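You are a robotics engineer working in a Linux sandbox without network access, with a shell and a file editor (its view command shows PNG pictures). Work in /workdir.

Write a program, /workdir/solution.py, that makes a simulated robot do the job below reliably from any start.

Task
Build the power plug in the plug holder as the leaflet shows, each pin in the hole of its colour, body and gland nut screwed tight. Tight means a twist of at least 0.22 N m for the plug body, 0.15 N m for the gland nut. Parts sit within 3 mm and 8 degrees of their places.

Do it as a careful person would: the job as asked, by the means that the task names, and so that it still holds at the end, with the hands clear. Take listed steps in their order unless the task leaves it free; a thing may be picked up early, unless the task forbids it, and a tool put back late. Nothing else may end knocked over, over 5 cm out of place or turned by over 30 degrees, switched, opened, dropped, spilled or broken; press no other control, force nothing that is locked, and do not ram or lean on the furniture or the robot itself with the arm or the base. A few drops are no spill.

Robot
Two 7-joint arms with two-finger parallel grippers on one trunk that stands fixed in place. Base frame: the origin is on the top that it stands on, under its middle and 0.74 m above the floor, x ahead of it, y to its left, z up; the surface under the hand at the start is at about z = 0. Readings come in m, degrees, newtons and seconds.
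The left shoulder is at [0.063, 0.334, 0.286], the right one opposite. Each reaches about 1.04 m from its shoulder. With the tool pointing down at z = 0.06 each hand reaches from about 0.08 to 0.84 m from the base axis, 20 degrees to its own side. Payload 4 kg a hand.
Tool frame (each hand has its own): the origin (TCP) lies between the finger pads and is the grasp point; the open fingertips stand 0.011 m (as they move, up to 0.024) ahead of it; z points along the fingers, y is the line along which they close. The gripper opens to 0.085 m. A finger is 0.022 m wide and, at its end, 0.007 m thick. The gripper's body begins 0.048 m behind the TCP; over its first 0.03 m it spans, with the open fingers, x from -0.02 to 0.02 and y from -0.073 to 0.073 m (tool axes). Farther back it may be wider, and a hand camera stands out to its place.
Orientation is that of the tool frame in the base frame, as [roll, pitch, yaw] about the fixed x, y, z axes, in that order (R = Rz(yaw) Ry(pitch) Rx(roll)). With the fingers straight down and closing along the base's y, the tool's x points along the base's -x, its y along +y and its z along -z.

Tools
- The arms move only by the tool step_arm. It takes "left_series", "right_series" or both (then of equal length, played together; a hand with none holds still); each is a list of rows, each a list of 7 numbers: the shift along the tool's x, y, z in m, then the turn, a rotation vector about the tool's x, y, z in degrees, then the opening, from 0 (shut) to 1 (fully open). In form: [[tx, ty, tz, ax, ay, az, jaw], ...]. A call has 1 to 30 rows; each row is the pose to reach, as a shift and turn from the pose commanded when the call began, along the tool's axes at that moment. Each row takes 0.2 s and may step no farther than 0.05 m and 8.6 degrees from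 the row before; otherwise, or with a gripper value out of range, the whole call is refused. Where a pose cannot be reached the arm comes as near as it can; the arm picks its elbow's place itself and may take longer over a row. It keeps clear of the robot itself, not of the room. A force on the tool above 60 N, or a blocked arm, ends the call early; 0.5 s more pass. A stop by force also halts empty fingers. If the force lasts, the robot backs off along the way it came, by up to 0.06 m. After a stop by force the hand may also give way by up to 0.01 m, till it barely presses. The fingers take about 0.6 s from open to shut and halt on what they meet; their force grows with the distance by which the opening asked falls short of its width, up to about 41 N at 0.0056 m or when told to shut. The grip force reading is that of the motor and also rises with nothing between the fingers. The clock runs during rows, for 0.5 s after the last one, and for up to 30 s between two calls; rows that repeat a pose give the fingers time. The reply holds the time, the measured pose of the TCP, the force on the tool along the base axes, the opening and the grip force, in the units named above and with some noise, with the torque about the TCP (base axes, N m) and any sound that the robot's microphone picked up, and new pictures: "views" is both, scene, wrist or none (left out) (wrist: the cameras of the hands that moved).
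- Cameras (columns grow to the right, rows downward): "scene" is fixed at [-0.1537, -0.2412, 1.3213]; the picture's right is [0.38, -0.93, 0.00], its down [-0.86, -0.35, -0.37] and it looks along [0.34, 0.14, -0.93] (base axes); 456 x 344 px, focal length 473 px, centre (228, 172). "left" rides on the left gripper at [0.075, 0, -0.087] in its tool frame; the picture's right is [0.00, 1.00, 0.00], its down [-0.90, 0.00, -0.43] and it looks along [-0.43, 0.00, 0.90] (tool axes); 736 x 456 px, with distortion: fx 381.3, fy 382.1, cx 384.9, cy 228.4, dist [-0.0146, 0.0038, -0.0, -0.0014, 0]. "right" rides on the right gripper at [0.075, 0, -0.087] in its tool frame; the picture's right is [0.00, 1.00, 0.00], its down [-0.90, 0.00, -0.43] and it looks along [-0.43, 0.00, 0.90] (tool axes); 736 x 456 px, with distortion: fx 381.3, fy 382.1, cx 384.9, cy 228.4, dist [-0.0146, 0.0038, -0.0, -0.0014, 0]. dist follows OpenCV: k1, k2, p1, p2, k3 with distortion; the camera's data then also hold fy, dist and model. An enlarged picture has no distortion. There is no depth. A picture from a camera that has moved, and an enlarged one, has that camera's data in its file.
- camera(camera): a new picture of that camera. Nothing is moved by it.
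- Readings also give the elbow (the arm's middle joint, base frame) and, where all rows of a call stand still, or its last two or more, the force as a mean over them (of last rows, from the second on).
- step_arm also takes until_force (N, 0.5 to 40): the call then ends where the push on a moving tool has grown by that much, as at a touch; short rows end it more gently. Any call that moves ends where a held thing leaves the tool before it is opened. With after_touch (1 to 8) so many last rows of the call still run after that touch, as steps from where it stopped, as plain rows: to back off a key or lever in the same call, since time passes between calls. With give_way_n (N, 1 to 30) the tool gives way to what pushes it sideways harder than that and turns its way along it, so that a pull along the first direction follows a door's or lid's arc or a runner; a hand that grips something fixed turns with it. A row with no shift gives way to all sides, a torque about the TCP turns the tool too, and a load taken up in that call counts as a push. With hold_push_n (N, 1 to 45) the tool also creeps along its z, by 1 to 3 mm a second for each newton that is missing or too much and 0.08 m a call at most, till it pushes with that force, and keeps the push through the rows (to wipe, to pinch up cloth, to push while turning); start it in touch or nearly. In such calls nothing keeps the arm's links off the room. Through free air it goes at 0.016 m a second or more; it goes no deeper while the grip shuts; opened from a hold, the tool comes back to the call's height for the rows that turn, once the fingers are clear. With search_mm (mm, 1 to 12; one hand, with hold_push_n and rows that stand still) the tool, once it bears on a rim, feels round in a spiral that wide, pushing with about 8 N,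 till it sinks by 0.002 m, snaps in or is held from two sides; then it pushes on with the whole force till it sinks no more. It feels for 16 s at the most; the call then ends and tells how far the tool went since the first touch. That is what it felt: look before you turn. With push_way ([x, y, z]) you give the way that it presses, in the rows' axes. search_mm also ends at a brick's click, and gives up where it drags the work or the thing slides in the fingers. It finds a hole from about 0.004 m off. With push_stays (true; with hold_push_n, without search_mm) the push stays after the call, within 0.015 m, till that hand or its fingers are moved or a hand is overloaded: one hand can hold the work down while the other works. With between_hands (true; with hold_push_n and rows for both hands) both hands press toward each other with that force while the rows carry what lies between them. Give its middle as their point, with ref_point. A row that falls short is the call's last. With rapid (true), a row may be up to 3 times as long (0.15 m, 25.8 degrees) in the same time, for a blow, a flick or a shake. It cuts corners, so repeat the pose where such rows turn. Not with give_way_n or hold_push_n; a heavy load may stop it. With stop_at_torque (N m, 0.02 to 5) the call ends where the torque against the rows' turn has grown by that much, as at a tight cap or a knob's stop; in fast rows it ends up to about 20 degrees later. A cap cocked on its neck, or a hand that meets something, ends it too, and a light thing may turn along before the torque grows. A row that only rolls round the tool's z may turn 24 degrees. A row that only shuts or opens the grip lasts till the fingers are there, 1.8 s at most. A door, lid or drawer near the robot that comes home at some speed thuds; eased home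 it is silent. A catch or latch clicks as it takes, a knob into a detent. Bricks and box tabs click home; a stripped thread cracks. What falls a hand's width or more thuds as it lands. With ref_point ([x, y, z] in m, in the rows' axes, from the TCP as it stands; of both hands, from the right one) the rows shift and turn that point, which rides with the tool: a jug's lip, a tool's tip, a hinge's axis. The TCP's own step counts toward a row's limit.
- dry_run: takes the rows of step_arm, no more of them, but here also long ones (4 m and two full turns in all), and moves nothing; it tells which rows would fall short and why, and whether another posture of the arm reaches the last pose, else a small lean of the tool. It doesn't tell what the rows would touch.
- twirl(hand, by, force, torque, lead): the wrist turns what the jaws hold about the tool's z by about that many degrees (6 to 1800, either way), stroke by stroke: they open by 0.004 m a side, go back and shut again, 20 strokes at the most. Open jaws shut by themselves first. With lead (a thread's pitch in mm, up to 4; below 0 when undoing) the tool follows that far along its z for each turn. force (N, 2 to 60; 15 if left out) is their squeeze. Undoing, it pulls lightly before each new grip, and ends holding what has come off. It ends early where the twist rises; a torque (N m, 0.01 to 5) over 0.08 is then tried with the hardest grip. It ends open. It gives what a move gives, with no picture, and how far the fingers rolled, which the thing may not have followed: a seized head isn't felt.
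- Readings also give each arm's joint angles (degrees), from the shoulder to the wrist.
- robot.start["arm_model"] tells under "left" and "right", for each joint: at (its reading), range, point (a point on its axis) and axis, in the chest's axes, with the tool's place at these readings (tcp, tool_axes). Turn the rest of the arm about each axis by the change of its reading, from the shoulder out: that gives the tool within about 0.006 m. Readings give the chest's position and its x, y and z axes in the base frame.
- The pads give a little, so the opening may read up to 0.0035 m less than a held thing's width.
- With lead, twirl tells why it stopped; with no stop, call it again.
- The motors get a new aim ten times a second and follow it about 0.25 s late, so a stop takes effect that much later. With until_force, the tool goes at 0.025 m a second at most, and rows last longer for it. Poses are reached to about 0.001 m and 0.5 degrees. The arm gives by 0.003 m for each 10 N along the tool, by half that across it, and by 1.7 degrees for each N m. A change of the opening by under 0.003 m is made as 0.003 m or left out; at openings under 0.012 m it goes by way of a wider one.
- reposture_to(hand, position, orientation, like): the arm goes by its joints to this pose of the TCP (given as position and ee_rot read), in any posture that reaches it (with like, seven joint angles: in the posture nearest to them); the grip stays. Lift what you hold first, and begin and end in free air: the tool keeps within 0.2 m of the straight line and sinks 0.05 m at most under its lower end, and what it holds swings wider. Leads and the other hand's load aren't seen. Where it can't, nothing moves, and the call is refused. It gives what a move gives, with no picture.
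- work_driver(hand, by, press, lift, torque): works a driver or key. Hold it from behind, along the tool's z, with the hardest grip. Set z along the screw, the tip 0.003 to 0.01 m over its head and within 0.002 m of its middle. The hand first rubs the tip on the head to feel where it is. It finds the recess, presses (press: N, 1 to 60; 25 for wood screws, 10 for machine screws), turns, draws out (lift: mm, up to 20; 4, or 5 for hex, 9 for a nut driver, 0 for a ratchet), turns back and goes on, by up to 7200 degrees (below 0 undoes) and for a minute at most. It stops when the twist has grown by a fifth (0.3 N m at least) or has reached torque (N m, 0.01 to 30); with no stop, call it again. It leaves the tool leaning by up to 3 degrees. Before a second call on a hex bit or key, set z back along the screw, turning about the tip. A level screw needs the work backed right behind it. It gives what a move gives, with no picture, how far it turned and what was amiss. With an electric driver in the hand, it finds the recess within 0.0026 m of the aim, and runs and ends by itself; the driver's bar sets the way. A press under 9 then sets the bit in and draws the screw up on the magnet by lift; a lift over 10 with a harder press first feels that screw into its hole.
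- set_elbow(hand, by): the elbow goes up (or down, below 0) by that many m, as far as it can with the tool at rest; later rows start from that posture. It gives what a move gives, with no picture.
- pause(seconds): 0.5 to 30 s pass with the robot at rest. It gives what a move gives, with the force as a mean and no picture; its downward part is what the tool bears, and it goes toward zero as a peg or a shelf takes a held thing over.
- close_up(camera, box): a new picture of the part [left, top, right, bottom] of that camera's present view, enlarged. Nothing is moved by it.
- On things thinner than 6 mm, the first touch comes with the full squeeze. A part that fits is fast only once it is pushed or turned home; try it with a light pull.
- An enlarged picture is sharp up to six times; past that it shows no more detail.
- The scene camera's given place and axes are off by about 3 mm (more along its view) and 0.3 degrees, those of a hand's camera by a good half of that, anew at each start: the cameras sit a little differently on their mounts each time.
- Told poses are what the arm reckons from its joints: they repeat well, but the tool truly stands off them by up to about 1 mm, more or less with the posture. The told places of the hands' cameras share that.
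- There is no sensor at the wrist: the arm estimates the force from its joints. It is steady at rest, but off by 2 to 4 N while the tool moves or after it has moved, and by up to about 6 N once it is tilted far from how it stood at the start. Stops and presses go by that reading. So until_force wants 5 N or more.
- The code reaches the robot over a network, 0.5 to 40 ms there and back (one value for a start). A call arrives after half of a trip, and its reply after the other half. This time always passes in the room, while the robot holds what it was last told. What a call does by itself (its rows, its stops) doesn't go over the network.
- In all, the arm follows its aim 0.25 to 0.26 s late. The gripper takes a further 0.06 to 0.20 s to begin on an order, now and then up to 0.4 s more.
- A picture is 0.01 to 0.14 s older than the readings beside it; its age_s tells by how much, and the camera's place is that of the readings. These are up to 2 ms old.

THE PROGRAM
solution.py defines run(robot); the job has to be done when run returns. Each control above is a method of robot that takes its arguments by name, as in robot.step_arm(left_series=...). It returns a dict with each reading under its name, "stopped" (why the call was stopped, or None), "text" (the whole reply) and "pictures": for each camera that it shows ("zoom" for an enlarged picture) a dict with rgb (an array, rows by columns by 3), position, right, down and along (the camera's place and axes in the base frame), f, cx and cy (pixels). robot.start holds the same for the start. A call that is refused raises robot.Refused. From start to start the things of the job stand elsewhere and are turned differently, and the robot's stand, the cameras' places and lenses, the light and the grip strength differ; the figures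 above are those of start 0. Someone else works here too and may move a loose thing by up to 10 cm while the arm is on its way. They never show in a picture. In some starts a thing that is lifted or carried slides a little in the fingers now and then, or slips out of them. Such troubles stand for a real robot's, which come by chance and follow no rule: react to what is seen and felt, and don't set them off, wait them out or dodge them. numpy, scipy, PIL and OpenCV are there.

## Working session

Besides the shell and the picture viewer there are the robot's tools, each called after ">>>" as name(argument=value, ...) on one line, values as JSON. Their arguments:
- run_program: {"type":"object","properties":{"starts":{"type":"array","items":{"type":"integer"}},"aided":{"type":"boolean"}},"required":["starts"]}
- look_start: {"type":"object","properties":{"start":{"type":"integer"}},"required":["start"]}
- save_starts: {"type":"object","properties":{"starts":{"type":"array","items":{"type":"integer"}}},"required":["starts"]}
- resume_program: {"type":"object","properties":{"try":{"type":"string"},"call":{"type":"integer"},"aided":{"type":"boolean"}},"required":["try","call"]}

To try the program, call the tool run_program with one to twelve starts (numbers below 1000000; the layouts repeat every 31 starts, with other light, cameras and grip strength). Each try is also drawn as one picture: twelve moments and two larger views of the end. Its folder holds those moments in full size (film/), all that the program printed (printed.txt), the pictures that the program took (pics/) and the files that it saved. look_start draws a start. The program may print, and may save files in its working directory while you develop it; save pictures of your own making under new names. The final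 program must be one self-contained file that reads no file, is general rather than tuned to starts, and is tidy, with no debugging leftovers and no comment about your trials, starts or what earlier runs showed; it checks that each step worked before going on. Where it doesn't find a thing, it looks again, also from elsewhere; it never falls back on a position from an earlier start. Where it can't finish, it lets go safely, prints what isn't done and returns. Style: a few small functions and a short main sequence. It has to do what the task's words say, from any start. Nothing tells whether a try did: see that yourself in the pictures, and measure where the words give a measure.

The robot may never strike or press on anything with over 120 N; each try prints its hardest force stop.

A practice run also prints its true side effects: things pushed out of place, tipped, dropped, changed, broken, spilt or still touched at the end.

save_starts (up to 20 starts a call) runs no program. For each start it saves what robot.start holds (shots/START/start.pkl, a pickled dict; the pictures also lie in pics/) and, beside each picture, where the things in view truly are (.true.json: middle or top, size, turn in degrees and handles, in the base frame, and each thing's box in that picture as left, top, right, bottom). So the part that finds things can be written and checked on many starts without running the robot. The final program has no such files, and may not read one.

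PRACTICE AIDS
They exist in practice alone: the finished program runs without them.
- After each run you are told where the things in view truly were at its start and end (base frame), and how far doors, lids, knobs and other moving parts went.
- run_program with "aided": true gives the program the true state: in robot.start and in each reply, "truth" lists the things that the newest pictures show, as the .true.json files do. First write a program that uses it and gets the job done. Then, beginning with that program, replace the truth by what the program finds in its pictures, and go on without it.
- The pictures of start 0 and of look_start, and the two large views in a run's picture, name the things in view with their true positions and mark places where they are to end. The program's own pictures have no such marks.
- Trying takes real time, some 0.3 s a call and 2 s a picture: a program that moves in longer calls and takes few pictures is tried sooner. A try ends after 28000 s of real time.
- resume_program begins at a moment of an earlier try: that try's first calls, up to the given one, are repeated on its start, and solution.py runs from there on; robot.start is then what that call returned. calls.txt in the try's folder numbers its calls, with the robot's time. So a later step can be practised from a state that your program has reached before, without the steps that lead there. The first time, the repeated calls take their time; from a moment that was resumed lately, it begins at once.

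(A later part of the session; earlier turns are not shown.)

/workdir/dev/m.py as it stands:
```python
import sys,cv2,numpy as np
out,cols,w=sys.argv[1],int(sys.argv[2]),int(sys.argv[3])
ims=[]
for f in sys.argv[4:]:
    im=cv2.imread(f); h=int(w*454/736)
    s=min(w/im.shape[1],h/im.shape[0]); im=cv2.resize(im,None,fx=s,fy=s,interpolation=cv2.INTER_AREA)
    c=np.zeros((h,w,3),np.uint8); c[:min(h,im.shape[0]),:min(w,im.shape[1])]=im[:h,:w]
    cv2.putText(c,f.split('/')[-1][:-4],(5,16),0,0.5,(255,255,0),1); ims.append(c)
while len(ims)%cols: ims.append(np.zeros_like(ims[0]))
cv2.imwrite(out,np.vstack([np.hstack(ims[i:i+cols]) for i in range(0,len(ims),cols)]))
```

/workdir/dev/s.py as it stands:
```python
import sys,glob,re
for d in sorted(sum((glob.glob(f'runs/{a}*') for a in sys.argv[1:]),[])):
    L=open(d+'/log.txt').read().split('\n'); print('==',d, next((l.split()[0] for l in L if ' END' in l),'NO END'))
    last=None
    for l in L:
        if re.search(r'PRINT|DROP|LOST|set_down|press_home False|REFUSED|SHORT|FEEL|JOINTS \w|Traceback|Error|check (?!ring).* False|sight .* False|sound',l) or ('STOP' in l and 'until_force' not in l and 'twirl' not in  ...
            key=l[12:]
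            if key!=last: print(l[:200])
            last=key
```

```bash
cd /workdir; python3 dev/s.py 049 | cut -c1-170 | awk '{k=substr($0,14,50); c[k]++; if (c[k]<=3) print}' | head -150
```

```text
== runs/049_start21 948.4
 128.0 #62  DROP shell [241. 172. 112.]
 134.6 #65  PRINT Trying again: the shell slipped out of the fingers.
 179.5 #85     travel right JOINTS shell 14.4s [  72.   73.   10.   41.    8.  108. -156.] off [ 1.  3. -2.  1.]
 185.6 #88  set_down  [0.3s]
 223.6 #107 set_down  [0.2s]
 228.2 #111 sight shell False o19 [0.12, 0.13, 0.12, 0.13, 0.12, 0.12, 0.12, 0.12] [ 0.   0.1 -0.2 -0.   0.  -0.1] [300.   60.   29.5] yaw -34.5 tilt 90 true [269.   1.  
 237.9 #115 PRINT Trying again: there is no room to take the shell.
 400.5 #187 PRINT Trying again: the shell can't be found.
 406.2 #191 PRINT Trying again: the shell doesn't show on the plug.
 414.3 #195 PRINT Trying again: there is no room to take the shell.
 576.2 #266 PRINT Trying again: the shell can't be found.
 581.9 #270 PRINT Trying again: the shell doesn't show on the plug.
 590.2 #274 PRINT Trying again: there is no room to take the shell.
 751.4 #345 PRINT Trying again: the shell can't be found.
 756.3 #349 PRINT Trying again: the shell doesn't show on the plug.
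 938.9 #432 LOST shell true [269.   1.  28.] yaw 151 tilt 88
 938.9 #432 PRINT Not done: shell, carrier, green pin, brown pin, black pin, grey pin, blue pin, retainer, ring, body, cage, grommet, nut, because the shell could not be 
== runs/049_start22 4195.4
 203.0 #118 DROP green pin [ 256. -122.  198.]
 209.2 #121 PRINT Trying again: the green pin slipped out of the fingers.
 213.6 #125 sight green pin False o27 [0.17] [14.7  9.5 -0.6  0.1  0.3 -0. ] [ 230.4 -248.4   48.6] yaw -0.0 tilt 0 true [279. -66.   6.] yaw -113 tilt 87 [0.1s]
 262.4 #161 DROP brown pin [257. -46. 120.]
 267.9 #164 PRINT Trying again: the brown pin slipped out of the fingers.
 272.2 #168 sight brown pin False o38 [0.13] [-6.9 -5.9 -0.1 -0.   0.  -0. ] [ 230.5 -134.4   47.5] yaw -0.0 tilt 0 true [222. -42.  10.] yaw 94 tilt 97 [0.1s]
 415.2 #232 PRINT Trying again: there is no room to take the brown pin.
 580.9 #304 PRINT Trying again: the brown pin can't be found.
 585.3 #308 PRINT Trying again: the brown pin doesn't show on the plug.
 749.6 #379 PRINT Trying again: there is no room to take the brown pin.
 916.1 #453 PRINT Trying again: the brown pin can't be found.
 921.3 #457 PRINT Trying again: the brown pin doesn't show on the plug.
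1086.5 #528 PRINT Trying again: there is no room to take the brown pin.
1415.7 #671 PRINT Trying again: the brown pin can't be found.
1420.9 #675 PRINT Trying again: the brown pin doesn't show on the plug.
2253.8 #1042 PRINT Trying again: there is no room to take the brown pin.
2421.7 #1116 PRINT Trying again: the brown pin can't be found.
2421.7 #1116 LOST brown pin true [222. -42.  10.] yaw 94 tilt 97
2453.9 #1134 DROP black pin [ 250. -206.  200.]
2459.5 #1137 PRINT Trying again: the black pin slipped out of the fingers.
2463.4 #1141 sight black pin False o194 [0.14] [ 9.2 -9.6 -0.2 -0.  -0.  -0. ] [ 230.4 -286.4   47.6] yaw -0.0 tilt 0 true [ 295. -148.    5.] yaw -115 tilt 86 [0.1s]
2493.8 #1158    travel left JOINTS black pin 11.9s [  4.  27.   0. 111. -42.  71. -40.] off [-1. -1.  0.  0.]
2516.7 #1164    FEEL [-2.3  0.3 -2.4] ["left joints allow a turn about the tool's z of: [360.0, -150.0]", 'the left tool went since the first touch: [-0.0024, 0.0002, -0.
2517.7 #1165 PRINT Trying again: the black pin didn't go in.
2541.0 #1172    FEEL [-1.6  1.8 -2.2] ["left joints allow a turn about the tool's z of: [350.0, -160.0]", 'the left tool went since the first touch: [-0.0012, 0.0016, -0.
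2542.0 #1173 PRINT Trying again: the black pin didn't go in.
2568.8 #1195 DROP grey pin [253.  -7. 120.]
2574.9 #1198 PRINT Trying again: the grey pin slipped out of the fingers.
2579.5 #1202 sight grey pin False o211 [0.19] [-6.  -3.6  0.   0.  -0.2  0. ] [ 230.5 -172.4   47.5] yaw -0.0 tilt 0 true [243.  -3.   5.] yaw 130 tilt 86 [0.1s]
2616.5 #1226 set_down  [0.2s]
2736.0 #1308 PRINT Trying again: the fingers missed the ring.
2748.2 #1319 DROP ring [251.   5.  78.]
2753.2 #1322 PRINT Trying again: the ring slipped out of the fingers.
2865.8 #1387    FEEL [-0.9 -0.7 -3.4] ["right joints allow a turn about the tool's z of: [160.0, -330.0]", 'the right tool went since the first touch: [-0.0005, -0.0001, 
3044.0 #1461 DROP grommet [218.  27. 130.]
3050.4 #1464 PRINT Trying again: the grommet slipped out of the fingers.
3093.4 #1490 PRINT Trying again: there is no room to take the grommet.
3232.9 #1554 PRINT Trying again: the grommet can't be found.
3238.3 #1558 check grommet False  o292 [0.5, 0.18, 0.22] [ 2.6 -0.6 -4.3 -0.2  0.5  0. ] [ 2.5 -0.6 -4.3 -0.2  0.5  0. ] true [63. -3. 13.] yaw -114 tilt 82 [1.4s]
3238.3 #1558 PRINT Trying again: the grommet doesn't sit in its place.
3299.3 #1589 PRINT Trying again: the fingers missed the grommet.
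3352.5 #1628 set_down  [0.2s]
3361.8 #1633 sight grommet False o302 [0.16, 0.48] [-2.8  2.6 -7.9  0.4  0.3 -0. ] [ 340.  -100.    13.5] yaw -113.4 tilt 90 true [63. -3. 13.] yaw -114 tilt 82 [0.1s]
3366.5 #1636 PRINT Trying again: there is no room to take the grommet.
3385.1 #1647 SHORT [ -43.4  257.9  -20.8   -8.4  -24.9 -104.3] time: 3385.1 left_position: [0.1551, 0.3121, 0.8766] left_ee_rot: [-172.6, -82.2, -9.6] left_ft_force: [-4.
3534.0 #1710 PRINT Trying again: the grommet can't be found.
3539.2 #1714 PRINT Trying again: the grommet doesn't show on the plug.
3609.2 #1747 PRINT Trying again: there is no room to take the grommet.
3750.5 #1811 PRINT Trying again: the grommet can't be found.
3755.8 #1815 PRINT Trying again: the grommet doesn't show on the plug.
3968.9 #1916 PRINT Trying again: the grommet doesn't show on the plug.
4184.5 #2017 LOST grommet true [63. -3. 13.] yaw -114 tilt 82
4184.5 #2017 PRINT Not done: brown pin, grommet, nut, because the grommet could not be built in.
== runs/049_start24 3666.7
 101.0 #49  sight shell False o12 [0.1] [-4.8  0.9  0.  -0.  -0.  -0.3] [ 73.4 599.8  31.5] yaw -103.6 tilt 0 true [153. 626.  32.] yaw -105 tilt 0 [0.1s]
 133.6 #66  DROP shell [246. 525.  80.]
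 139.1 #69  PRINT Trying again: the shell slipped out of the fingers.
 180.2 #91  set_down  [0.2s]
 235.4 #117    step_arm STOP stopped in row 2 (right hand): it sank and bears again, or is held from two sides [ 0.7 -0.9  0.2] z 0.0619 []
 235.4 #117    FEEL [ -1.7   0.3 -22.2] ["right joints allow a turn about the tool's z of: [100.0, -310.0]", 'the right tool went since the first touch: [-0.0004, 0.0002,
 281.1 #145 DROP carrier [265. 177.  72.]
 286.1 #148 PRINT Trying again: the carrier slipped out of the fingers.
 389.7 #218 DROP brown pin [184. 136. 144.]
 395.8 #221 PRINT Trying again: the brown pin slipped out of the fingers.
 402.2 #225 sight brown pin False o49 [0.13] [-7.2 -6.3  0.1  0.   0.  -0. ] [180.4  16.1  47.4] yaw -0.2 tilt 0 true [191. 147.   6.] yaw -93 tilt 88 [0.1s]
 568.9 #301 PRINT Trying again: the fingers missed the brown pin.
 596.5 #319 sight brown pin False o64 [0.17, 0.3] [ 0.1 -4.2  4.7 -1.   1.9 -0. ] [191.  145.8   6.7] yaw 94.9 tilt 86 true [184. 124.   6.] yaw -105 tilt 88 [0.1s]
2286.4 #1068 PRINT Trying again: there is no room to take the brown pin.
2456.7 #1143 LOST brown pin true [184. 124.   6.] yaw -105 tilt 88
2471.1 #1153 DROP black pin [ 179. -136.  156.]
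2476.3 #1156 PRINT Trying again: the black pin slipped out of the fingers.
2481.4 #1160 sight black pin False o196 [0.09] [ 5.5  3.5 -0.  -0.  -0.  -0. ] [ 179.9 -135.9   47.4] yaw -0.2 tilt 0 true [241. -74.   5.] yaw 133 tilt 86 [0.1s]
2527.6 #1185 set_down  [0.2s]
2595.9 #1228 DROP grey pin [181.   0. 152.]
2600.8 #1231 PRINT Trying again: the grey pin slipped out of the fingers.
2643.4 #1264 DROP blue pin [201.  11. 152.]
2648.6 #1267 PRINT Trying again: the blue pin slipped out of the fingers.
2654.3 #1271 sight blue pin False o218 [0.07] [ 8.  -2.3 -0.1  0.  -0.   0. ] [180.2 -59.9  47.4] yaw -0.2 tilt 0 true [216.  18.   5.] yaw -116 tilt 86 [0.1s]
2723.6 #1312 DROP retainer [257. 351.  99.]
2729.1 #1315 PRINT Trying again: the retainer slipped out of the fingers.
3133.5 #1501 sight cage False o265 [0.18] [-4.  -1.4 -1.3  0.1  0.2 -0. ] [187.  114.2  12. ] yaw 7.6 tilt 0 true [184. 114.  14.] yaw -116 tilt 90 [0.1s]
3304.8 #1573 PRINT Trying again: the cage can't be found.
3312.1 #1577 check cage False  o278 [0.24, 0.27, 0.12] [-3.1  1.1 -7.8 -0.2 -2.5  0. ] [-1.1  0.4 -5.9 -0.4 -1.   0. ] true [184. 114.  14.] yaw -116 tilt 90 [1.2s]
3312.1 #1577 PRINT Trying again: the cage doesn't sit in its place.
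3347.4 #1600 PRINT Trying again: the fingers missed the cage.
3647.9 #1828 LOST cage true [184. 114.  14.] yaw -116 tilt 90
3647.9 #1828 PRINT Not done: brown pin, cage, grommet, nut, because the cage could not be built in.
== runs/049_start6 2535.1
 136.7 #68  DROP shell [130. 239. 107.]
 141.4 #71  PRINT Trying again: the shell slipped out of the fingers.
 828.0 #372 PRINT No look at [0.14, 0.22]: no clear route for the right arm.
2350.1 #1040 PRINT Trying again: the shell can't be found.
2355.9 #1044 PRINT Trying again: the shell doesn't show on the plug.
2520.9 #1115 PRINT Trying again: the shell can't be found.
2520.9 #1115 LOST shell true [100. 256.  50.] yaw -152 tilt 27
2520.9 #1115 PRINT Not done: shell, carrier, green pin, brown pin, black pin, grey pin, blue pin, retainer, ring, body, cage, grommet, nut, because the shell could not be
```

```bash
cd /workdir; sed -n 1,60p runs/049_start21/log.txt | cut -c1-230
```

```text
  27.7 #13     travel right glide  22.6s [ -8. -36. -16. 117.  -7.  73.  -6.] off [-31.  -8. -15.  25.]
  34.6 #17     travel right glide  5.9s [ 52.  -7.   4. 103. -18. 101. 132.] off [12. 10.  1. -2.]
  41.7 #21     travel right glide  6.1s [ 90.  44.  22.  33.   9.  98. -73.] off [  6.  21. -15.   5.]
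  48.8 #25     travel right glide  6.1s [ 54.  29. -29.  61. -11.  97.  99.] off [-18. -34.  15. -11.]
  74.7 #37     travel left JOINTS  24.8s [  1. -42.  -9. 118.  17.  94. -67.] off [-3. -0. -1.  2.]
  75.7 #39  search 5 holder [240. 224.  17.] tilt 0; rack [ 231. -111.   18.] tilt 0; body [ 57. 478.  29.] tilt 90; shell [242.  78.  32.] tilt 0; nut [ 258. -272.   17.] tilt 0; carrier [241. 342.  15.] tilt 0; grommet [ 347. -2
  90.3 #40     travel left glide  14.6s [ 44.  32. -33.  83.  18.  69. -79.] off [-17. -29.  16. -13.]
  91.3 #42  read_rack o8 [0.65] [-1.2  2.  -0.6  0.1 -0.1  0. ] [('green', -147), ('brown', -33), ('black', -185), ('grey ', -71), ('blue ', -109)] [0.4s]
  91.3 #42  STATE build_in shell
  91.3 #42  plan shell right lean 0 yaw 7 cost 0.31 at [241.98  78.12  51.06] [0.5s]
 112.5 #50     travel right JOINTS  21.2s [ 65.  27.  -1.  98.   1.  55. 121.] off [-1. -1.  1. -1.]
 113.5 #52  sight shell True o9 [0.51, 0.63, 0.54, 0.55] [-0.   0.1 -0.4  0.  -0.   0.4] [242.7  77.   30.7] yaw -87.5 tilt 0 true [242.  75.  32.] yaw -88 tilt 0 [1.6s]
 113.5 #52  plan shell right lean 0 yaw 3 cost 0.02 at [242.74  76.95  49.73] [0.5s]
 116.4 #53     travel right glide  2.9s [ 66.  27.  -0.  98.   0.  55. 117.] off [-1. -2.  1. -1.]
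 117.4 #55  sight shell True o10 [0.63, 0.63, 0.56, 0.54] [ 0. -0.  0.  0. -0. -0.] [242.7  76.6  30.8] yaw -87.4 tilt 0 true [242.  75.  32.] yaw -88 tilt 0 [1.6s]
 121.0 #58  sight shell True o11 [0.63] [-0.3 -0.   0.3 -0.1  0.  -0.1] [242.7  76.9  31.2] yaw -87.5 tilt 0 true [242.  75.  32.] yaw -88 tilt 0 [0.1s]
 128.0 #62  DROP shell [241. 172. 112.]
 134.6 #65     travel right glide  6.6s [ 85.  44.  26.  84. -21.  57.  36.] off [ 5.  8. -7.  5.]
 134.6 #65  PRINT Trying again: the shell slipped out of the fingers.
 139.8 #67     travel right glide  5.2s [116.  34.  58.  62.  -6.  87. -66.] off [ 28.  58. -31.  21.]
 140.8 #69  search 1 shell [237.  27.  32.] tilt 0;  [[1.6, -1.1, -3.3], [-1.8, 0.4, 0.6]] [0.4s]
 140.8 #69  plan shell right lean 0 yaw -67 cost 0.56 at [237.24  27.35  51.06] [0.5s]
 145.4 #70     travel right glide  4.6s [ 80.  22.  22. 108. -10.  52.  60.] off [ 41.  56. -27.  28.]
 146.4 #72  sight shell True o13 [0.24, 0.38, 0.29, 0.31, 0.28, 0.39, 0.39, 0.39] [-0.1  0.1 -0.   0.   0.   1. ] [236.8  30.2  31.3] yaw -155.2 tilt 180 true [235.  31.  32.] yaw -22 tilt 180 [2.8s]
 146.4 #72  plan shell right lean 45 yaw -35 cost 0.31 at [229.85  35.14  68.59] [2.4s]
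 154.2 #73     travel right glide  7.8s [105.  46.  16.  90.  25.  77.  42.] off [ 20.  34. -17.  17.]
 155.3 #75  sight shell True o14 [0.68, 0.27, 0.72, 0.65, 0.68, 0.33, 0.34, 0.34] [-0.   0.  -0.   0.  -0.1  0. ] [237.6  30.2  31.3] yaw -66.5 tilt 180 true [235.  31.  32.] yaw -22 tilt 180 [2.5s]
 159.8 #78  sight shell True o15 [0.7] [ 0.5  0.1 -0.2 -0.   0.1 -0.2] [237.2  30.5  31.5] yaw -71.1 tilt 180 true [235.  31.  32.] yaw -22 tilt 180 [0.1s]
 179.5 #85     travel right JOINTS shell 14.4s [  72.   73.   10.   41.    8.  108. -156.] off [ 1.  3. -2.  1.]
 182.5 #86     let_go shell part at [-59.8 131.6  18.1 -62.6 -78.3 -78.7] [-0.3  2.7  4.4]
 185.6 #88  set_down  [0.3s]
 185.6 #88  plan shell right lean 0 yaw 90 cost 0.52 at [300.    55.    40.56] [1.8s]
 191.0 #90     travel right glide  5.4s [  61.   28.    5.   97.   -2.   55. -146.] off [-4. -6.  3. -3.]
 192.0 #92  sight shell True o16 [0.56, 0.36, 0.62, 0.58, 0.58, 0.38, 0.35, 0.33] [-0.5 -0.  -0.1  0.   0.  -0.9] [296.1  60.7  27.3] yaw 85.6 tilt 89 true [296.  61.  31.] yaw 90 tilt 89 [2.6s]
 192.0 #92  plan shell right lean 0 yaw 90 cost 0.10 at [296.08  55.66  38.47] [1.8s]
 198.0 #93     travel right glide  6.0s [  62.   28.    5.   98.   -2.   55. -146.] off [-4. -6.  3. -3.]
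 199.0 #95  sight shell True o17 [0.66, 0.32, 0.66, 0.58, 0.58, 0.39, 0.33, 0.3] [-0.  -0.  -0.1 -0.   0.1  0. ] [296.1  60.7  27.3] yaw 85.6 tilt 89 true [296.  61.  31.] yaw 90 tilt 89 [2.6s]
 203.7 #98  sight shell True o18 [0.65] [ 0.7  0.1 -0.1  0.   0.2 -0. ] [296.1  60.8  27.9] yaw 85.6 tilt 88 true [296.  61.  31.] yaw 90 tilt 89 [0.1s]
 218.0 #104    travel right glide shell 7.6s [ 27.  52. -55. 101.  52.  57.  46.] off [-23. -41.  37. -31.]
 221.0 #105    let_go shell part at [-88.5 179.9  18.  109.6 -25.1 107.6] [1.8 1.4 5.2]
 223.6 #107 set_down  [0.2s]
 223.6 #107 plan shell right lean 0 yaw -30 cost 0.25 at [295.67  62.5   40.56] [1.5s]
 227.2 #109    travel right glide  3.6s [ 22.  44. -63.  95.  42.  68.  54.] off [-26. -48.  34. -29.]
 228.2 #111 sight shell False o19 [0.12, 0.13, 0.12, 0.13, 0.12, 0.12, 0.12, 0.12] [ 0.   0.1 -0.2 -0.   0.  -0.1] [300.   60.   29.5] yaw -34.5 tilt 90 true [269.   1.  28.] yaw 151 tilt 88 [2.7s]
 236.9 #113    travel right glide  8.7s [ 54.  14. -31.  82.  32.  84. -88.] off [-21. -29.   7.  -6.]
 237.9 #115 search 1 shell [271.   2.  30.] tilt 90;  [[1.6, -1.1, -3.3], [-1.8, 0.4, 0.6]] [0.3s]
 237.9 #115 plan shell None [0.0s]
 237.9 #115 plan shell None [0.1s]
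 237.9 #115 PRINT Trying again: there is no room to take the shell.
 239.3 #116    travel right glide  1.4s [ 52.   4. -32.  93.  28.  81. -87.] off [-24. -27.   2.  -2.]
 242.4 #119    travel right glide  2.1s [ 47. -32.   0. 117.  18.  77. -48.] off [-26.  -8.  -9.  18.]
 249.7 #123    travel right glide  6.3s [118. -18.  53. 105.  -9.  96. 112.] off [ 79.  59.   9. -22.]
 257.9 #127    travel right glide  7.2s [ 98.  47.  56.  34. -16. 100. -63.] off [ 14.  54. -41.  15.]
 266.9 #131    travel right glide  7.9s [ 74.  27.   8.  62. -27. 101. 111.] off [ 2.  3. -1.  1.]
 296.4 #143    travel left JOINTS  28.4s [  1. -41.  -9. 118.  17.  94. -67.] off [-3. -0. -1.  2.]
 300.9 #146    travel left glide  3.4s [ 30.   8. -54.  91.  32.  82. -87.] off [-43. -51.   7.  -7.]
 305.4 #149    travel left glide  3.4s [  3. -21.  -7. 112.  21.  80. -72.] off [-36. -20.  -9.  16.]
 340.1 #161    travel right JOINTS  33.7s [  1. -42. -10. 118.  17.  94. -67.] off [-3. -1. -1.  2.]
 371.6 #173    travel left JOINTS  30.5s [ 10. -22.  -9. 113. -28.  81.  74.] off [-0. -0. -0.  0.]
 399.5 #185    travel right JOINTS  26.9s [ 10. -22.  -9. 113. -27.  82.  74.] off [-0. -0.  0.  0.]
```

View /workdir/runs/049_start21/film.png

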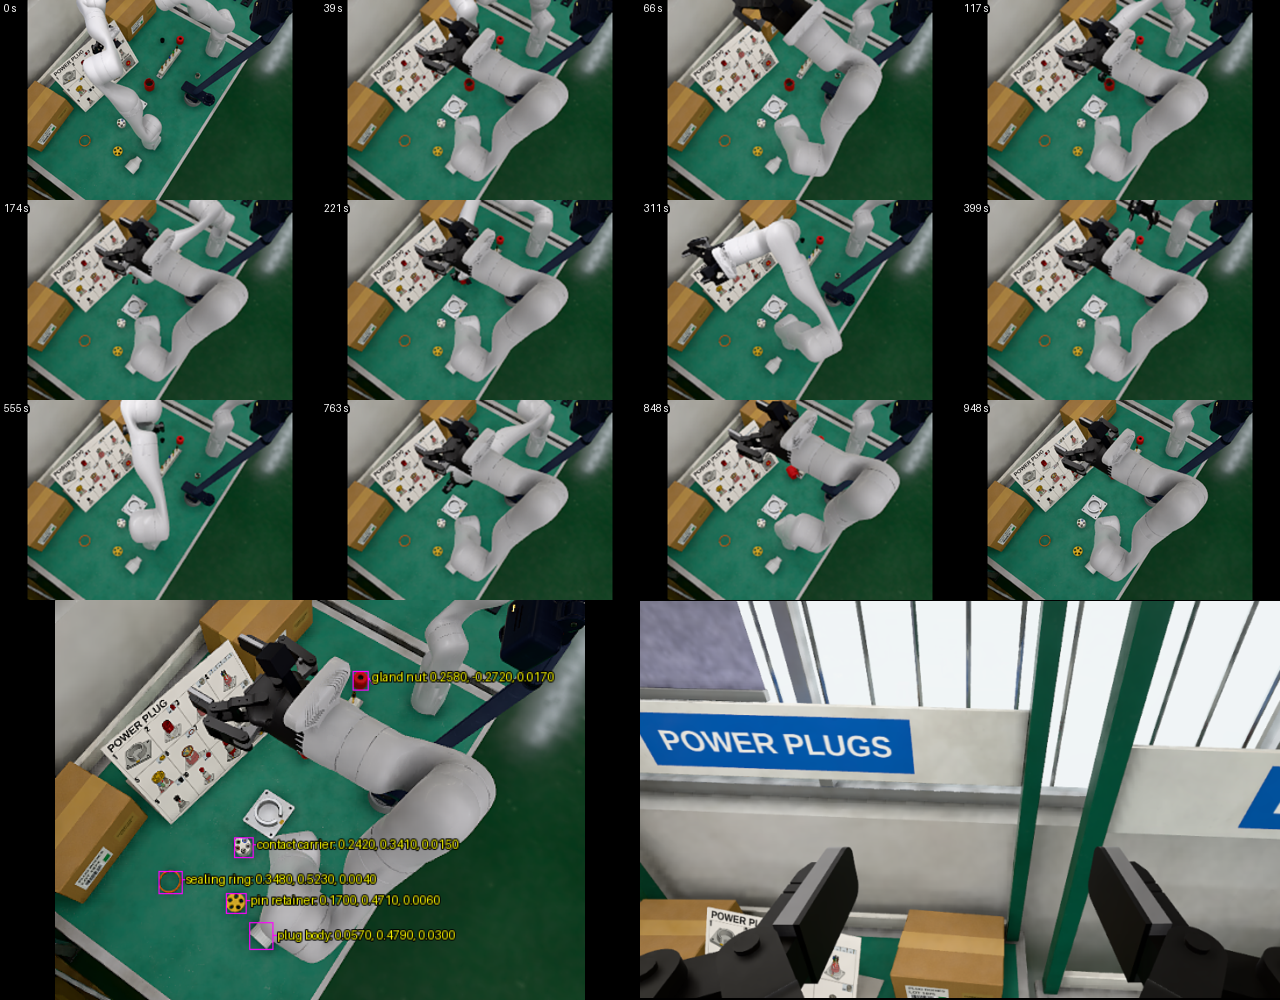

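```bash
cd /workdir; for d in runs/0[2-4]*; do if ! grep -q DROP $d/log.txt 2>/dev/null; then n=$(grep -c "slipped" $d/log.txt 2>/dev/null); e=$(grep -c "build_in\|plan " $d/log.txt 2>/dev/null); if [ -f $d/log.txt ]; then echo "$d slips=$n lines=$(wc -l < $d/log.txt) $(grep -h 'PRINT.*slipped' $d/log.txt | sed 's/.*the \(.*\) slipped.*/\1/' | tr '\n' ',')"; fi; fi; done
```

```text
runs/035_start0 slips=2 lines=47 shell,
runs/036_start0 slips=0 lines=102 
runs/037_start0 slips=2 lines=56 carrier,
runs/038_start1 slips=0 lines=165 
runs/038_start2 slips=0 lines=184 
runs/038_start3 slips=0 lines=181 
runs/039_start2 slips=3 lines=238 blue pin,blue pin,
runs/039_start3 slips=2 lines=203 grommet,
runs/039_start4 slips=0 lines=216 
runs/040_start3 slips=1 lines=318 ring,
runs/040_start4 slips=0 lines=177 
runs/041_start3 slips=0 lines=43 
runs/042_start3 slips=0 lines=13 
runs/043_start3 slips=0 lines=19 
runs/044_start4 slips=0 lines=22 
runs/045_start4 slips=0 lines=18 
runs/046_start10 slips=0 lines=227 
runs/046_start3 slips=2 lines=249 body,nut,
runs/046_start4 slips=0 lines=247 
runs/046_start5 slips=0 lines=232 
runs/046_start8 slips=0 lines=221 
runs/046_start9 slips=0 lines=238 
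runs/047_start11 slips=2 lines=260 brown pin,body,
runs/047_start12 slips=0 lines=239 
runs/047_start13 slips=0 lines=235 
runs/047_start14 slips=1 lines=317 black pin,
runs/047_start15 slips=0 lines=233 
runs/047_start16 slips=0 lines=218 
runs/047_start17 slips=1 lines=236 brown pin,
runs/047_start18 slips=0 lines=233 
runs/047_start19 slips=1 lines=271 body,
runs/047_start20 slips=0 lines=224 
runs/047_start6 slips=0 lines=77 
runs/047_start7 slips=0 lines=252 
runs/048_start6 slips=0 lines=7 
```

```bash
cd /workdir; for d in runs/04[67]*; do grep -B3 -A5 "PRINT.*slipped" $d/log.txt | grep -v "STATE\|plan " | cut -c1-200 | sed "s|^|${d:5} |"; done | head -90
```

```text
046_start3  453.5 #297 sight body True o81 [0.64] [-0.3 -3.7  0.6 -0.2 -0.5 -0. ] [416.3 -60.6  29.8] yaw -89.8 tilt 89 true [416. -60.  30.] yaw 90 tilt 90 [0.1s]
046_start3  455.6 #300 sight body True o82 [0.67] [-0.3  0.2  0.2  0.   0.  -0. ] [416.5 -60.8  30.1] yaw -89.8 tilt 89 true [416. -60.  30.] yaw 90 tilt 90 [0.1s]
046_start3  462.4 #304    step_arm STOP stopped in row 3 (right hand): the held thing left the tool [-0.2  0.7 -0.6] z 0.093 []
046_start3  462.4 #304 PRINT Trying again: the body slipped out of the fingers.
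046_start3  467.7 #306    travel right glide  5.3s [ 69.   3.  17.  93.  20.  69. -57.] off [13. 14. -1.  1.]
046_start3  468.7 #308 search 1 body [410. -36.  29.] tilt 90;  [[1.1, -0.5, -2.0], [-0.2, -2.8, -0.6]] [0.5s]
046_start3  474.2 #309    travel right glide  5.5s [ 27.  37.  32. 116. -70.  71. -29.] off [21. 30. -9.  8.]
046_start3  475.2 #311 sight body True o84 [0.29, 0.15] [-5.3  0.1  3.5  0.4  3.3  0. ] [411.1 -39.8  34.8] yaw -81.2 tilt 93 true [410. -36.  29.] yaw 140 tilt 109 [0.1s]
046_start3 --
046_start3  692.2 #415 sight nut True o110 [0.87] [-0.4 -0.2  0.2  0.   0.  -0. ] [ 196.7 -314.6   16.3] yaw -0.0 tilt 0 true [ 197. -314.   17.] yaw -32 tilt 0 [0.1s]
046_start3  699.9 #420    step_arm STOP stopped in row 2 (left hand): the held thing left the tool [-0.1  0.4  0.1] z 0.0658 []
046_start3  699.9 #420    travel left glide  0.9s [ 76.  54.  12.  68. -29.  55. -99.] off [ 33.  11. -11. -22.]
046_start3  699.9 #420 PRINT Trying again: the nut slipped out of the fingers.
046_start3  705.2 #422    travel left glide  5.3s [ 98.  40.  23.  41.   7.  90. -61.] off [  9.  26. -18.   8.]
046_start3  706.2 #424 search 1 nut [ 197. -341.   17.] tilt 0;  [[1.1, -0.5, -2.0], [-0.2, -2.8, -0.6]] [0.3s]
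046_start3  712.5 #427    travel left JOINTS  6.3s [ 71.  62.   2.  36. -17.  83. -84.] off [ 0.  1. -1.  0.]
046_start3  713.5 #429 sight nut True o112 [0.87, 0.7] [-0.8  1.  -0.5 -0.   0.1 -0. ] [ 196.6 -339.6   16. ] yaw 1.9 tilt 0 true [ 197. -340.   17.] yaw -38 tilt 0 [0.1s]
047_start11  230.2 #140 sight brown pin True o37 [0.79] [ 0.3 -0.2 -0.2  0.   0.1 -0. ] [179.8 -84.6  47.2] yaw -0.1 tilt 0 true [180. -84.  48.] yaw -180 tilt 0 [0.1s]
047_start11  238.5 #145    step_arm STOP stopped in row 10 (right hand): the held thing left the tool [-0.4 -4.3  3.4] z 0.1508 []
047_start11  238.5 #145    travel right glide  2.7s [ 62.  29. -11. 101.   6.  51.  24.] off [-12. -14.   8.  -9.]
047_start11  238.5 #145 PRINT Trying again: the brown pin slipped out of the fingers.
047_start11  244.2 #147    travel right glide  5.7s [ 92.  14.   1.  80.  25.  86. -93.] off [ 1.  2. -0.  0.]
047_start11  245.2 #149 search 1 brown pin [221.  82.   7.] tilt 90;  [[0.8, 0.9, 3.4], [2.7, -1.7, -4.3]] [0.4s]
047_start11  245.2 #149 PRINT Trying again: there is no room to take the brown pin.
047_start11  246.3 #150    travel right glide  1.1s [ 90.  14.   2.  81.  25.  85. -91.] off [ 1.  2. -0.  1.]
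047_start11 --
047_start11  722.7 #403 sight body True o89 [0.65] [-0.4  0.5  0.6  0.8 -0.5 -0. ] [265.6 479.5  29.9] yaw 21.9 tilt 90 true [265. 479.  30.] yaw -66 tilt 90 [0.1s]
047_start11  724.8 #406 sight body True o90 [0.71] [-0.3 -0.1 -0.5  0.1 -0.  -0. ] [265.2 479.2  30.2] yaw 21.8 tilt 89 true [265. 479.  30.] yaw -66 tilt 90 [0.1s]
047_start11  731.4 #410    step_arm STOP stopped in row 3 (left hand): the held thing left the tool [-0.8 -0.2 -0.9] z 0.0955 []
047_start11  731.4 #410 PRINT Trying again: the body slipped out of the fingers.
047_start11  736.3 #412    travel left glide  4.9s [-50. -24.  13. 114. -17.  78.  64.] off [ 36.  18.  10. -18.]
047_start11  737.3 #414 search 1 body [238. 462.  29.] tilt 90;  [[0.8, 0.8, 3.4], [2.9, -1.7, -4.6]] [0.5s]
047_start11  741.8 #415    travel left glide  4.5s [-30.  42.  -2.  98.   5.  86.   3.] off [-1. -1.  1. -1.]
047_start11  742.8 #417 sight body True o92 [0.34, 0.2] [-2.9  0.4  1.3 -1.2  8.3  0. ] [238.5 462.8  32.4] yaw 23.7 tilt 98 true [236. 462.  29.] yaw -110 tilt 109 [0.1s]
047_start14  299.9 #173 sight black pin True o46 [0.84] [-0.1  0.4 -0.3 -0.   0.  -0. ] [ 280.5 -335.7   47.6] yaw 0.1 tilt 0 true [ 280. -336.   48.] yaw -180 tilt 0 [0.1s]
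047_start14  302.7 #176 sight black pin True o47 [0.76] [-0.   0.1 -0.3 -0.  -0.  -0. ] [ 280.4 -335.7   47.3] yaw 0.1 tilt 0 true [ 280. -336.   48.] yaw -180 tilt 0 [0.1s]
047_start14  308.8 #180    step_arm STOP stopped in row 2 (left hand): the held thing left the tool [-1.2  2.2  1.6] z 0.1327 []
047_start14  308.8 #180 PRINT Trying again: the black pin slipped out of the fingers.
047_start14  313.1 #182    travel left JOINTS  4.3s [ 83.  50.   2.  18.  20.  99. -57.] off [ 1.  4. -4.  1.]
047_start14  315.7 #185    travel left glide  1.6s [ 85.  43.   2.  33.  24. 100. -78.] off [ 0.  1. -1.  0.]
047_start14  323.1 #189    travel left glide  6.4s [ 44.  34. -51.  61.   1.  96.  90.] off [-28. -57.  27. -20.]
047_start14  330.5 #193    travel left glide  6.4s [  8. -34. -12. 117.   1.  73. -20.] off [-15.  -4.  -7.  11.]
047_start14  337.8 #197    travel left glide  6.3s [ 63.  -8.  14. 104. -17. 100. 130.] off [24. 20.  1. -4.]
047_start17  229.9 #134 sight brown pin True o33 [0.79] [ 0.1  0.  -0.2  0.   0.  -0. ] [ 279.5 -184.6   47.4] yaw -0.1 tilt 0 true [ 280. -184.   48.] yaw -180 tilt 0 [0.1s]
047_start17  238.6 #139    step_arm STOP stopped in row 13 (left hand): the held thing left the tool [0.  2.8 0.5] z 0.1887 []
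047_start17  238.6 #139    travel left glide  3.1s [  36.   19.  -25.  110.   11.   54. -126.] off [-19. -26.  11. -12.]
047_start17  238.6 #139 PRINT Trying again: the brown pin slipped out of the fingers.
047_start17  243.2 #141    travel left glide  4.6s [ 44.   1. -36.  96.  26.  80. -84.] off [-30. -31.   1.  -0.]
047_start17  244.2 #143 search 1 brown pin [220.   2.   7.] tilt 90;  [[-0.7, 1.7, 0.1], [-0.5, -2.0, -1.8]] [0.3s]
047_start17  244.2 #143 PRINT Trying again: there is no room to take the brown pin.
047_start17  245.6 #144    travel left glide  1.4s [ 51.   4. -41.  94.  28.  85. -95.] off [-38. -41.   3.  -3.]
047_start19  515.5 #326 sight body True o81 [0.67] [-1.1 -3.3  0.8  0.2  0.1 -0. ] [ 57.7 102.5  30.6] yaw -150.2 tilt 90 true [ 57. 102.  30.] yaw 30 tilt 90 [0.1s]
047_start19  517.6 #329 sight body True o82 [0.62] [ 0.2 -0.1  0.3  0.  -0.  -0. ] [ 57.4 102.5  30.4] yaw -150.3 tilt 90 true [ 57. 102.  30.] yaw 30 tilt 90 [0.1s]
047_start19  525.0 #333    step_arm STOP stopped in row 3 (right hand): the held thing left the tool [-0.2  1.4 -1.2] z 0.0989 []
047_start19  525.0 #333 PRINT Trying again: the body slipped out of the fingers.
047_start19  553.6 #344    travel left JOINTS  28.6s [ 114.   -6.   -8.  102.   20.   97. -122.] off [ 2.  2.  0. -0.]
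047_start19  554.7 #346 search 1 body [ 76. 120.  29.] tilt 90;  [[-0.3, 0.2, 2.2], [1.5, -0.6, -2.4]] [2.5s]
047_start19  583.2 #357    travel right JOINTS  28.5s [ 88.  28.   2.  96.  -1.  55. -55.] off [-1. -2.  1. -1.]
047_start19  584.3 #359 sight body True o84 [0.47, 0.18] [-0.6  0.8 -0.7  0.5 17.5 -0. ] [ 77.2 119.9  30.1] yaw -150.6 tilt 107 true [ 76. 120.  29.] yaw 91 tilt 109 [0.2s]
```

```bash
cd /workdir; awk '$1>=262 && $1<=420' runs/049_start22/log.txt | grep -v travel | cut -c1-230; echo; awk '$1>=389 && $1<=640' runs/049_start24/log.txt | grep -v travel | cut -c1-230; ls runs/049_start22/pics | sed -n 35,60p; ls runs/049_start24/pics | sed -n 45,70p
```

```text
 262.4 #161 DROP brown pin [257. -46. 120.]
 267.9 #164 PRINT Trying again: the brown pin slipped out of the fingers.
 267.9 #164 plan brown pin left lean 0 yaw 90 cost 0.09 at [ 230.44 -134.38   96.19] [0.4s]
 272.2 #168 sight brown pin False o38 [0.13] [-6.9 -5.9 -0.1 -0.   0.  -0. ] [ 230.5 -134.4   47.5] yaw -0.0 tilt 0 true [222. -42.  10.] yaw 94 tilt 97 [0.1s]
 415.2 #232 search 11 brown pin [513. 359.   7.] tilt 90;  [[-0.2, -1.6, 2.5], [-0.7, 0.3, 1.7]] [10.4s]
 415.2 #232 plan brown pin None [0.1s]
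 415.2 #232 plan brown pin None [0.1s]
 415.2 #232 PRINT Trying again: there is no room to take the brown pin.

 389.7 #218 DROP brown pin [184. 136. 144.]
 395.8 #221 PRINT Trying again: the brown pin slipped out of the fingers.
 395.8 #221 plan brown pin right lean 15 yaw -90 cost 0.15 at [180.36  15.65  98.08] [1.7s]
 402.2 #225 sight brown pin False o49 [0.13] [-7.2 -6.3  0.1  0.   0.  -0. ] [180.4  16.1  47.4] yaw -0.2 tilt 0 true [191. 147.   6.] yaw -93 tilt 88 [0.1s]
 539.1 #284 search 10 brown pin [192. 147.   7.] tilt 90;  [[-0.8, -0.4, -1.1], [-0.8, -0.3, -0.2]] [9.9s]
 539.1 #284 plan brown pin right lean 0 yaw -84 cost 1.33 at [190.92 153.71  25.2 ] [1.5s]
 563.4 #295 sight brown pin True o60 [0.55, 0.22] [-0.2  0.2 -0.3 -1.6 -1.1  0. ] [191.4 146.9   6.9] yaw 97.3 tilt 89 true [191. 147.   6.] yaw -93 tilt 88 [0.1s]
 565.4 #298 sight brown pin True o61 [0.49] [-0.1 -0.2 -0.  -0.2 -0.  -0. ] [191.6 146.9   7. ] yaw 97.4 tilt 89 true [191. 147.   6.] yaw -93 tilt 88 [0.1s]
 568.2 #300    step_arm STOP stopped in row 6 (right hand): until_force [ 1.3 -0.7 -2.6] z 0.0453 []
 568.9 #301 PRINT Trying again: the fingers missed the brown pin.
 568.9 #301 plan brown pin right lean -15 yaw -263 cost 1.31 at [190.8  152.85  27.22] [1.4s]
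 578.5 #306 sight brown pin True o62 [0.56, 0.26] [ 0.3  0.5 -0.9  2.6 -3.2 -0. ] [191.2 146.    6.8] yaw 95.0 tilt 86 true [191. 146.   6.] yaw -95 tilt 87 [0.1s]
 580.5 #309 sight brown pin True o63 [0.7] [ 0.1  0.2 -0.2  0.1  0.7 -0. ] [191.  145.8   6.7] yaw 94.9 tilt 86 true [191. 146.   6.] yaw -95 tilt 87 [0.1s]
 587.0 #314 PRINT Trying again: the fingers missed the brown pin.
 587.0 #314 plan brown pin right lean -15 yaw -85 cost 1.53 at [188.11 180.57  27.22] [1.2s]
 596.5 #319 sight brown pin False o64 [0.17, 0.3] [ 0.1 -4.2  4.7 -1.   1.9 -0. ] [191.  145.8   6.7] yaw 94.9 tilt 86 true [184. 124.   6.] yaw -105 tilt 88 [0.1s]
095_zoom.json
095_zoom.png
098_zoom.json
098_zoom.png
1010_right.json
1010_right.png
1023_left.json
1023_left.png
102_zoom.json
102_zoom.png
1035_right.json
1035_right.png
1038_zoom.json
1038_zoom.png
1039_zoom.json
1039_zoom.png
1042_right.json
1042_right.png
1045_right.json
1045_right.png
1049_right.json
1049_right.png
1053_right.json
1053_right.png
1057_right.json
1057_right.png
1004_left.json
1004_left.png
1008_left.json
1008_left.png
100_zoom.json
100_zoom.png
1013_left.json
1013_left.png
1017_left.json
1017_left.png
1020_left.json
1020_left.png
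1023_left.json
1023_left.png
1035_right.json
1035_right.png
103_zoom.json
103_zoom.png
1047_left.json
1047_left.png
1060_right.json
1060_right.png
1063_zoom.json
1063_zoom.png
1064_zoom.json
1064_zoom.png
```

```bash
cd /workdir; ls runs/049_start22/pics/*.png | awk -F/ '{split($4,a,"_"); if (a[1]>=168 && a[1]<=200) print}' | tr '\n' ' '; python3 dev/m.py dev/a.png 2 640 runs/049_start22/pics/17[0-6]_*t.png runs/049_start24/o06[0-4]*.jpg
```

```text
runs/049_start22/pics/170_zoom.png runs/049_start22/pics/171_zoom.png runs/049_start22/pics/178_zoom.png runs/049_start22/pics/179_zoom.png runs/049_start22/pics/183_zoom.png runs/049_start22/pics/186_zoom.png runs/049_start22/pics/198_zoom.png [ WARN:0@0.006] global loadsave.cpp:275 findDecoder imread_('runs/049_start22/pics/17[0-6]_*t.png'): can't open/read file: check file path/integrity
Traceback (most recent call last):
  File "/workdir/dev/m.py", line 6, in <module>
    s=min(w/im.shape[1],h/im.shape[0]); im=cv2.resize(im,None,fx=s,fy=s,interpolation=cv2.INTER_AREA)
            ^^^^^^^^
AttributeError: 'NoneType' object has no attribute 'shape'
```

View /workdir/dev/a.png

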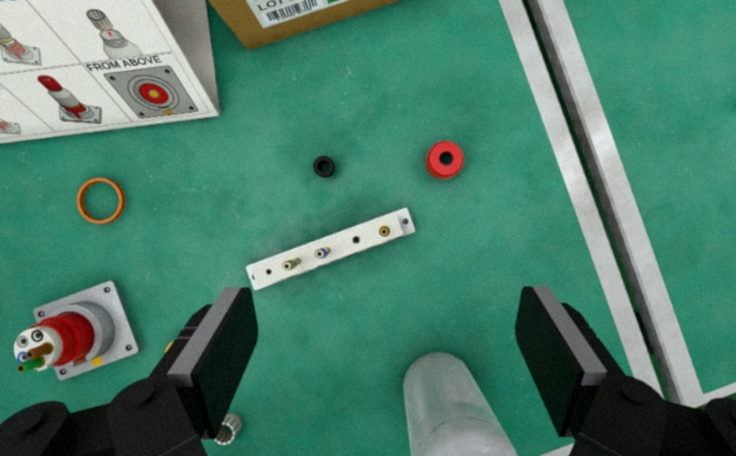

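```bash
cd /workdir; ls runs/049_start22/pics/*.png | awk -F/ '{split($4,a,"_"); n=a[1]+0; if (n>=160 && n<=235) print $4}' | tr '\n' ' '; ls runs/049_start24/*.jpg | sed -n 48,66p | tr '\n' ' '; ls runs/049_start24 | head
```

```text
161_zoom.png 170_zoom.png 171_zoom.png 178_zoom.png 179_zoom.png 183_zoom.png 186_zoom.png 198_zoom.png 201_left.png 204_left.png 209_left.png 213_left.png 218_left.png 222_left.png 226_left.png 229_left.png runs/049_start24/o048_sight_brown_pin.jpg runs/049_start24/o049_sight_brown_pin.jpg runs/049_start24/o050_glance.jpg runs/049_start24/o051_glance.jpg runs/049_start24/o052_glance.jpg runs/049_start24/o053_glance.jpg runs/049_start24/o054_glance.jpg runs/049_start24/o055_glance.jpg runs/049_start24/o056_glance.jpg runs/049_start24/o057_glance.jpg runs/049_start24/o058_glance.jpg runs/049_start24/o059_glance.jpg runs/049_start24/o060_sight_brown_pin.jpg runs/049_start24/o061_sight_brown_pin.jpg runs/049_start24/o062_sight_brown_pin.jpg runs/049_start24/o063_sight_brown_pin.jpg runs/049_start24/o064_sight_brown_pin.jpg runs/049_start24/o065_glance.jpg runs/049_start24/o066_glance.jpg calls.txt
film
film.png
log.txt
o001_glance.jpg
o002_glance.jpg
o003_glance.jpg
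o004_glance.jpg
o005_glance.jpg
o006_glance.jpg
```

```bash
cd /workdir; python3 dev/m.py dev/a.png 2 640 runs/049_start22/pics/201_left.png runs/049_start22/pics/204_left.png runs/049_start24/o050_glance.jpg runs/049_start24/o06[134]*.jpg
```

```text
(no output)
```

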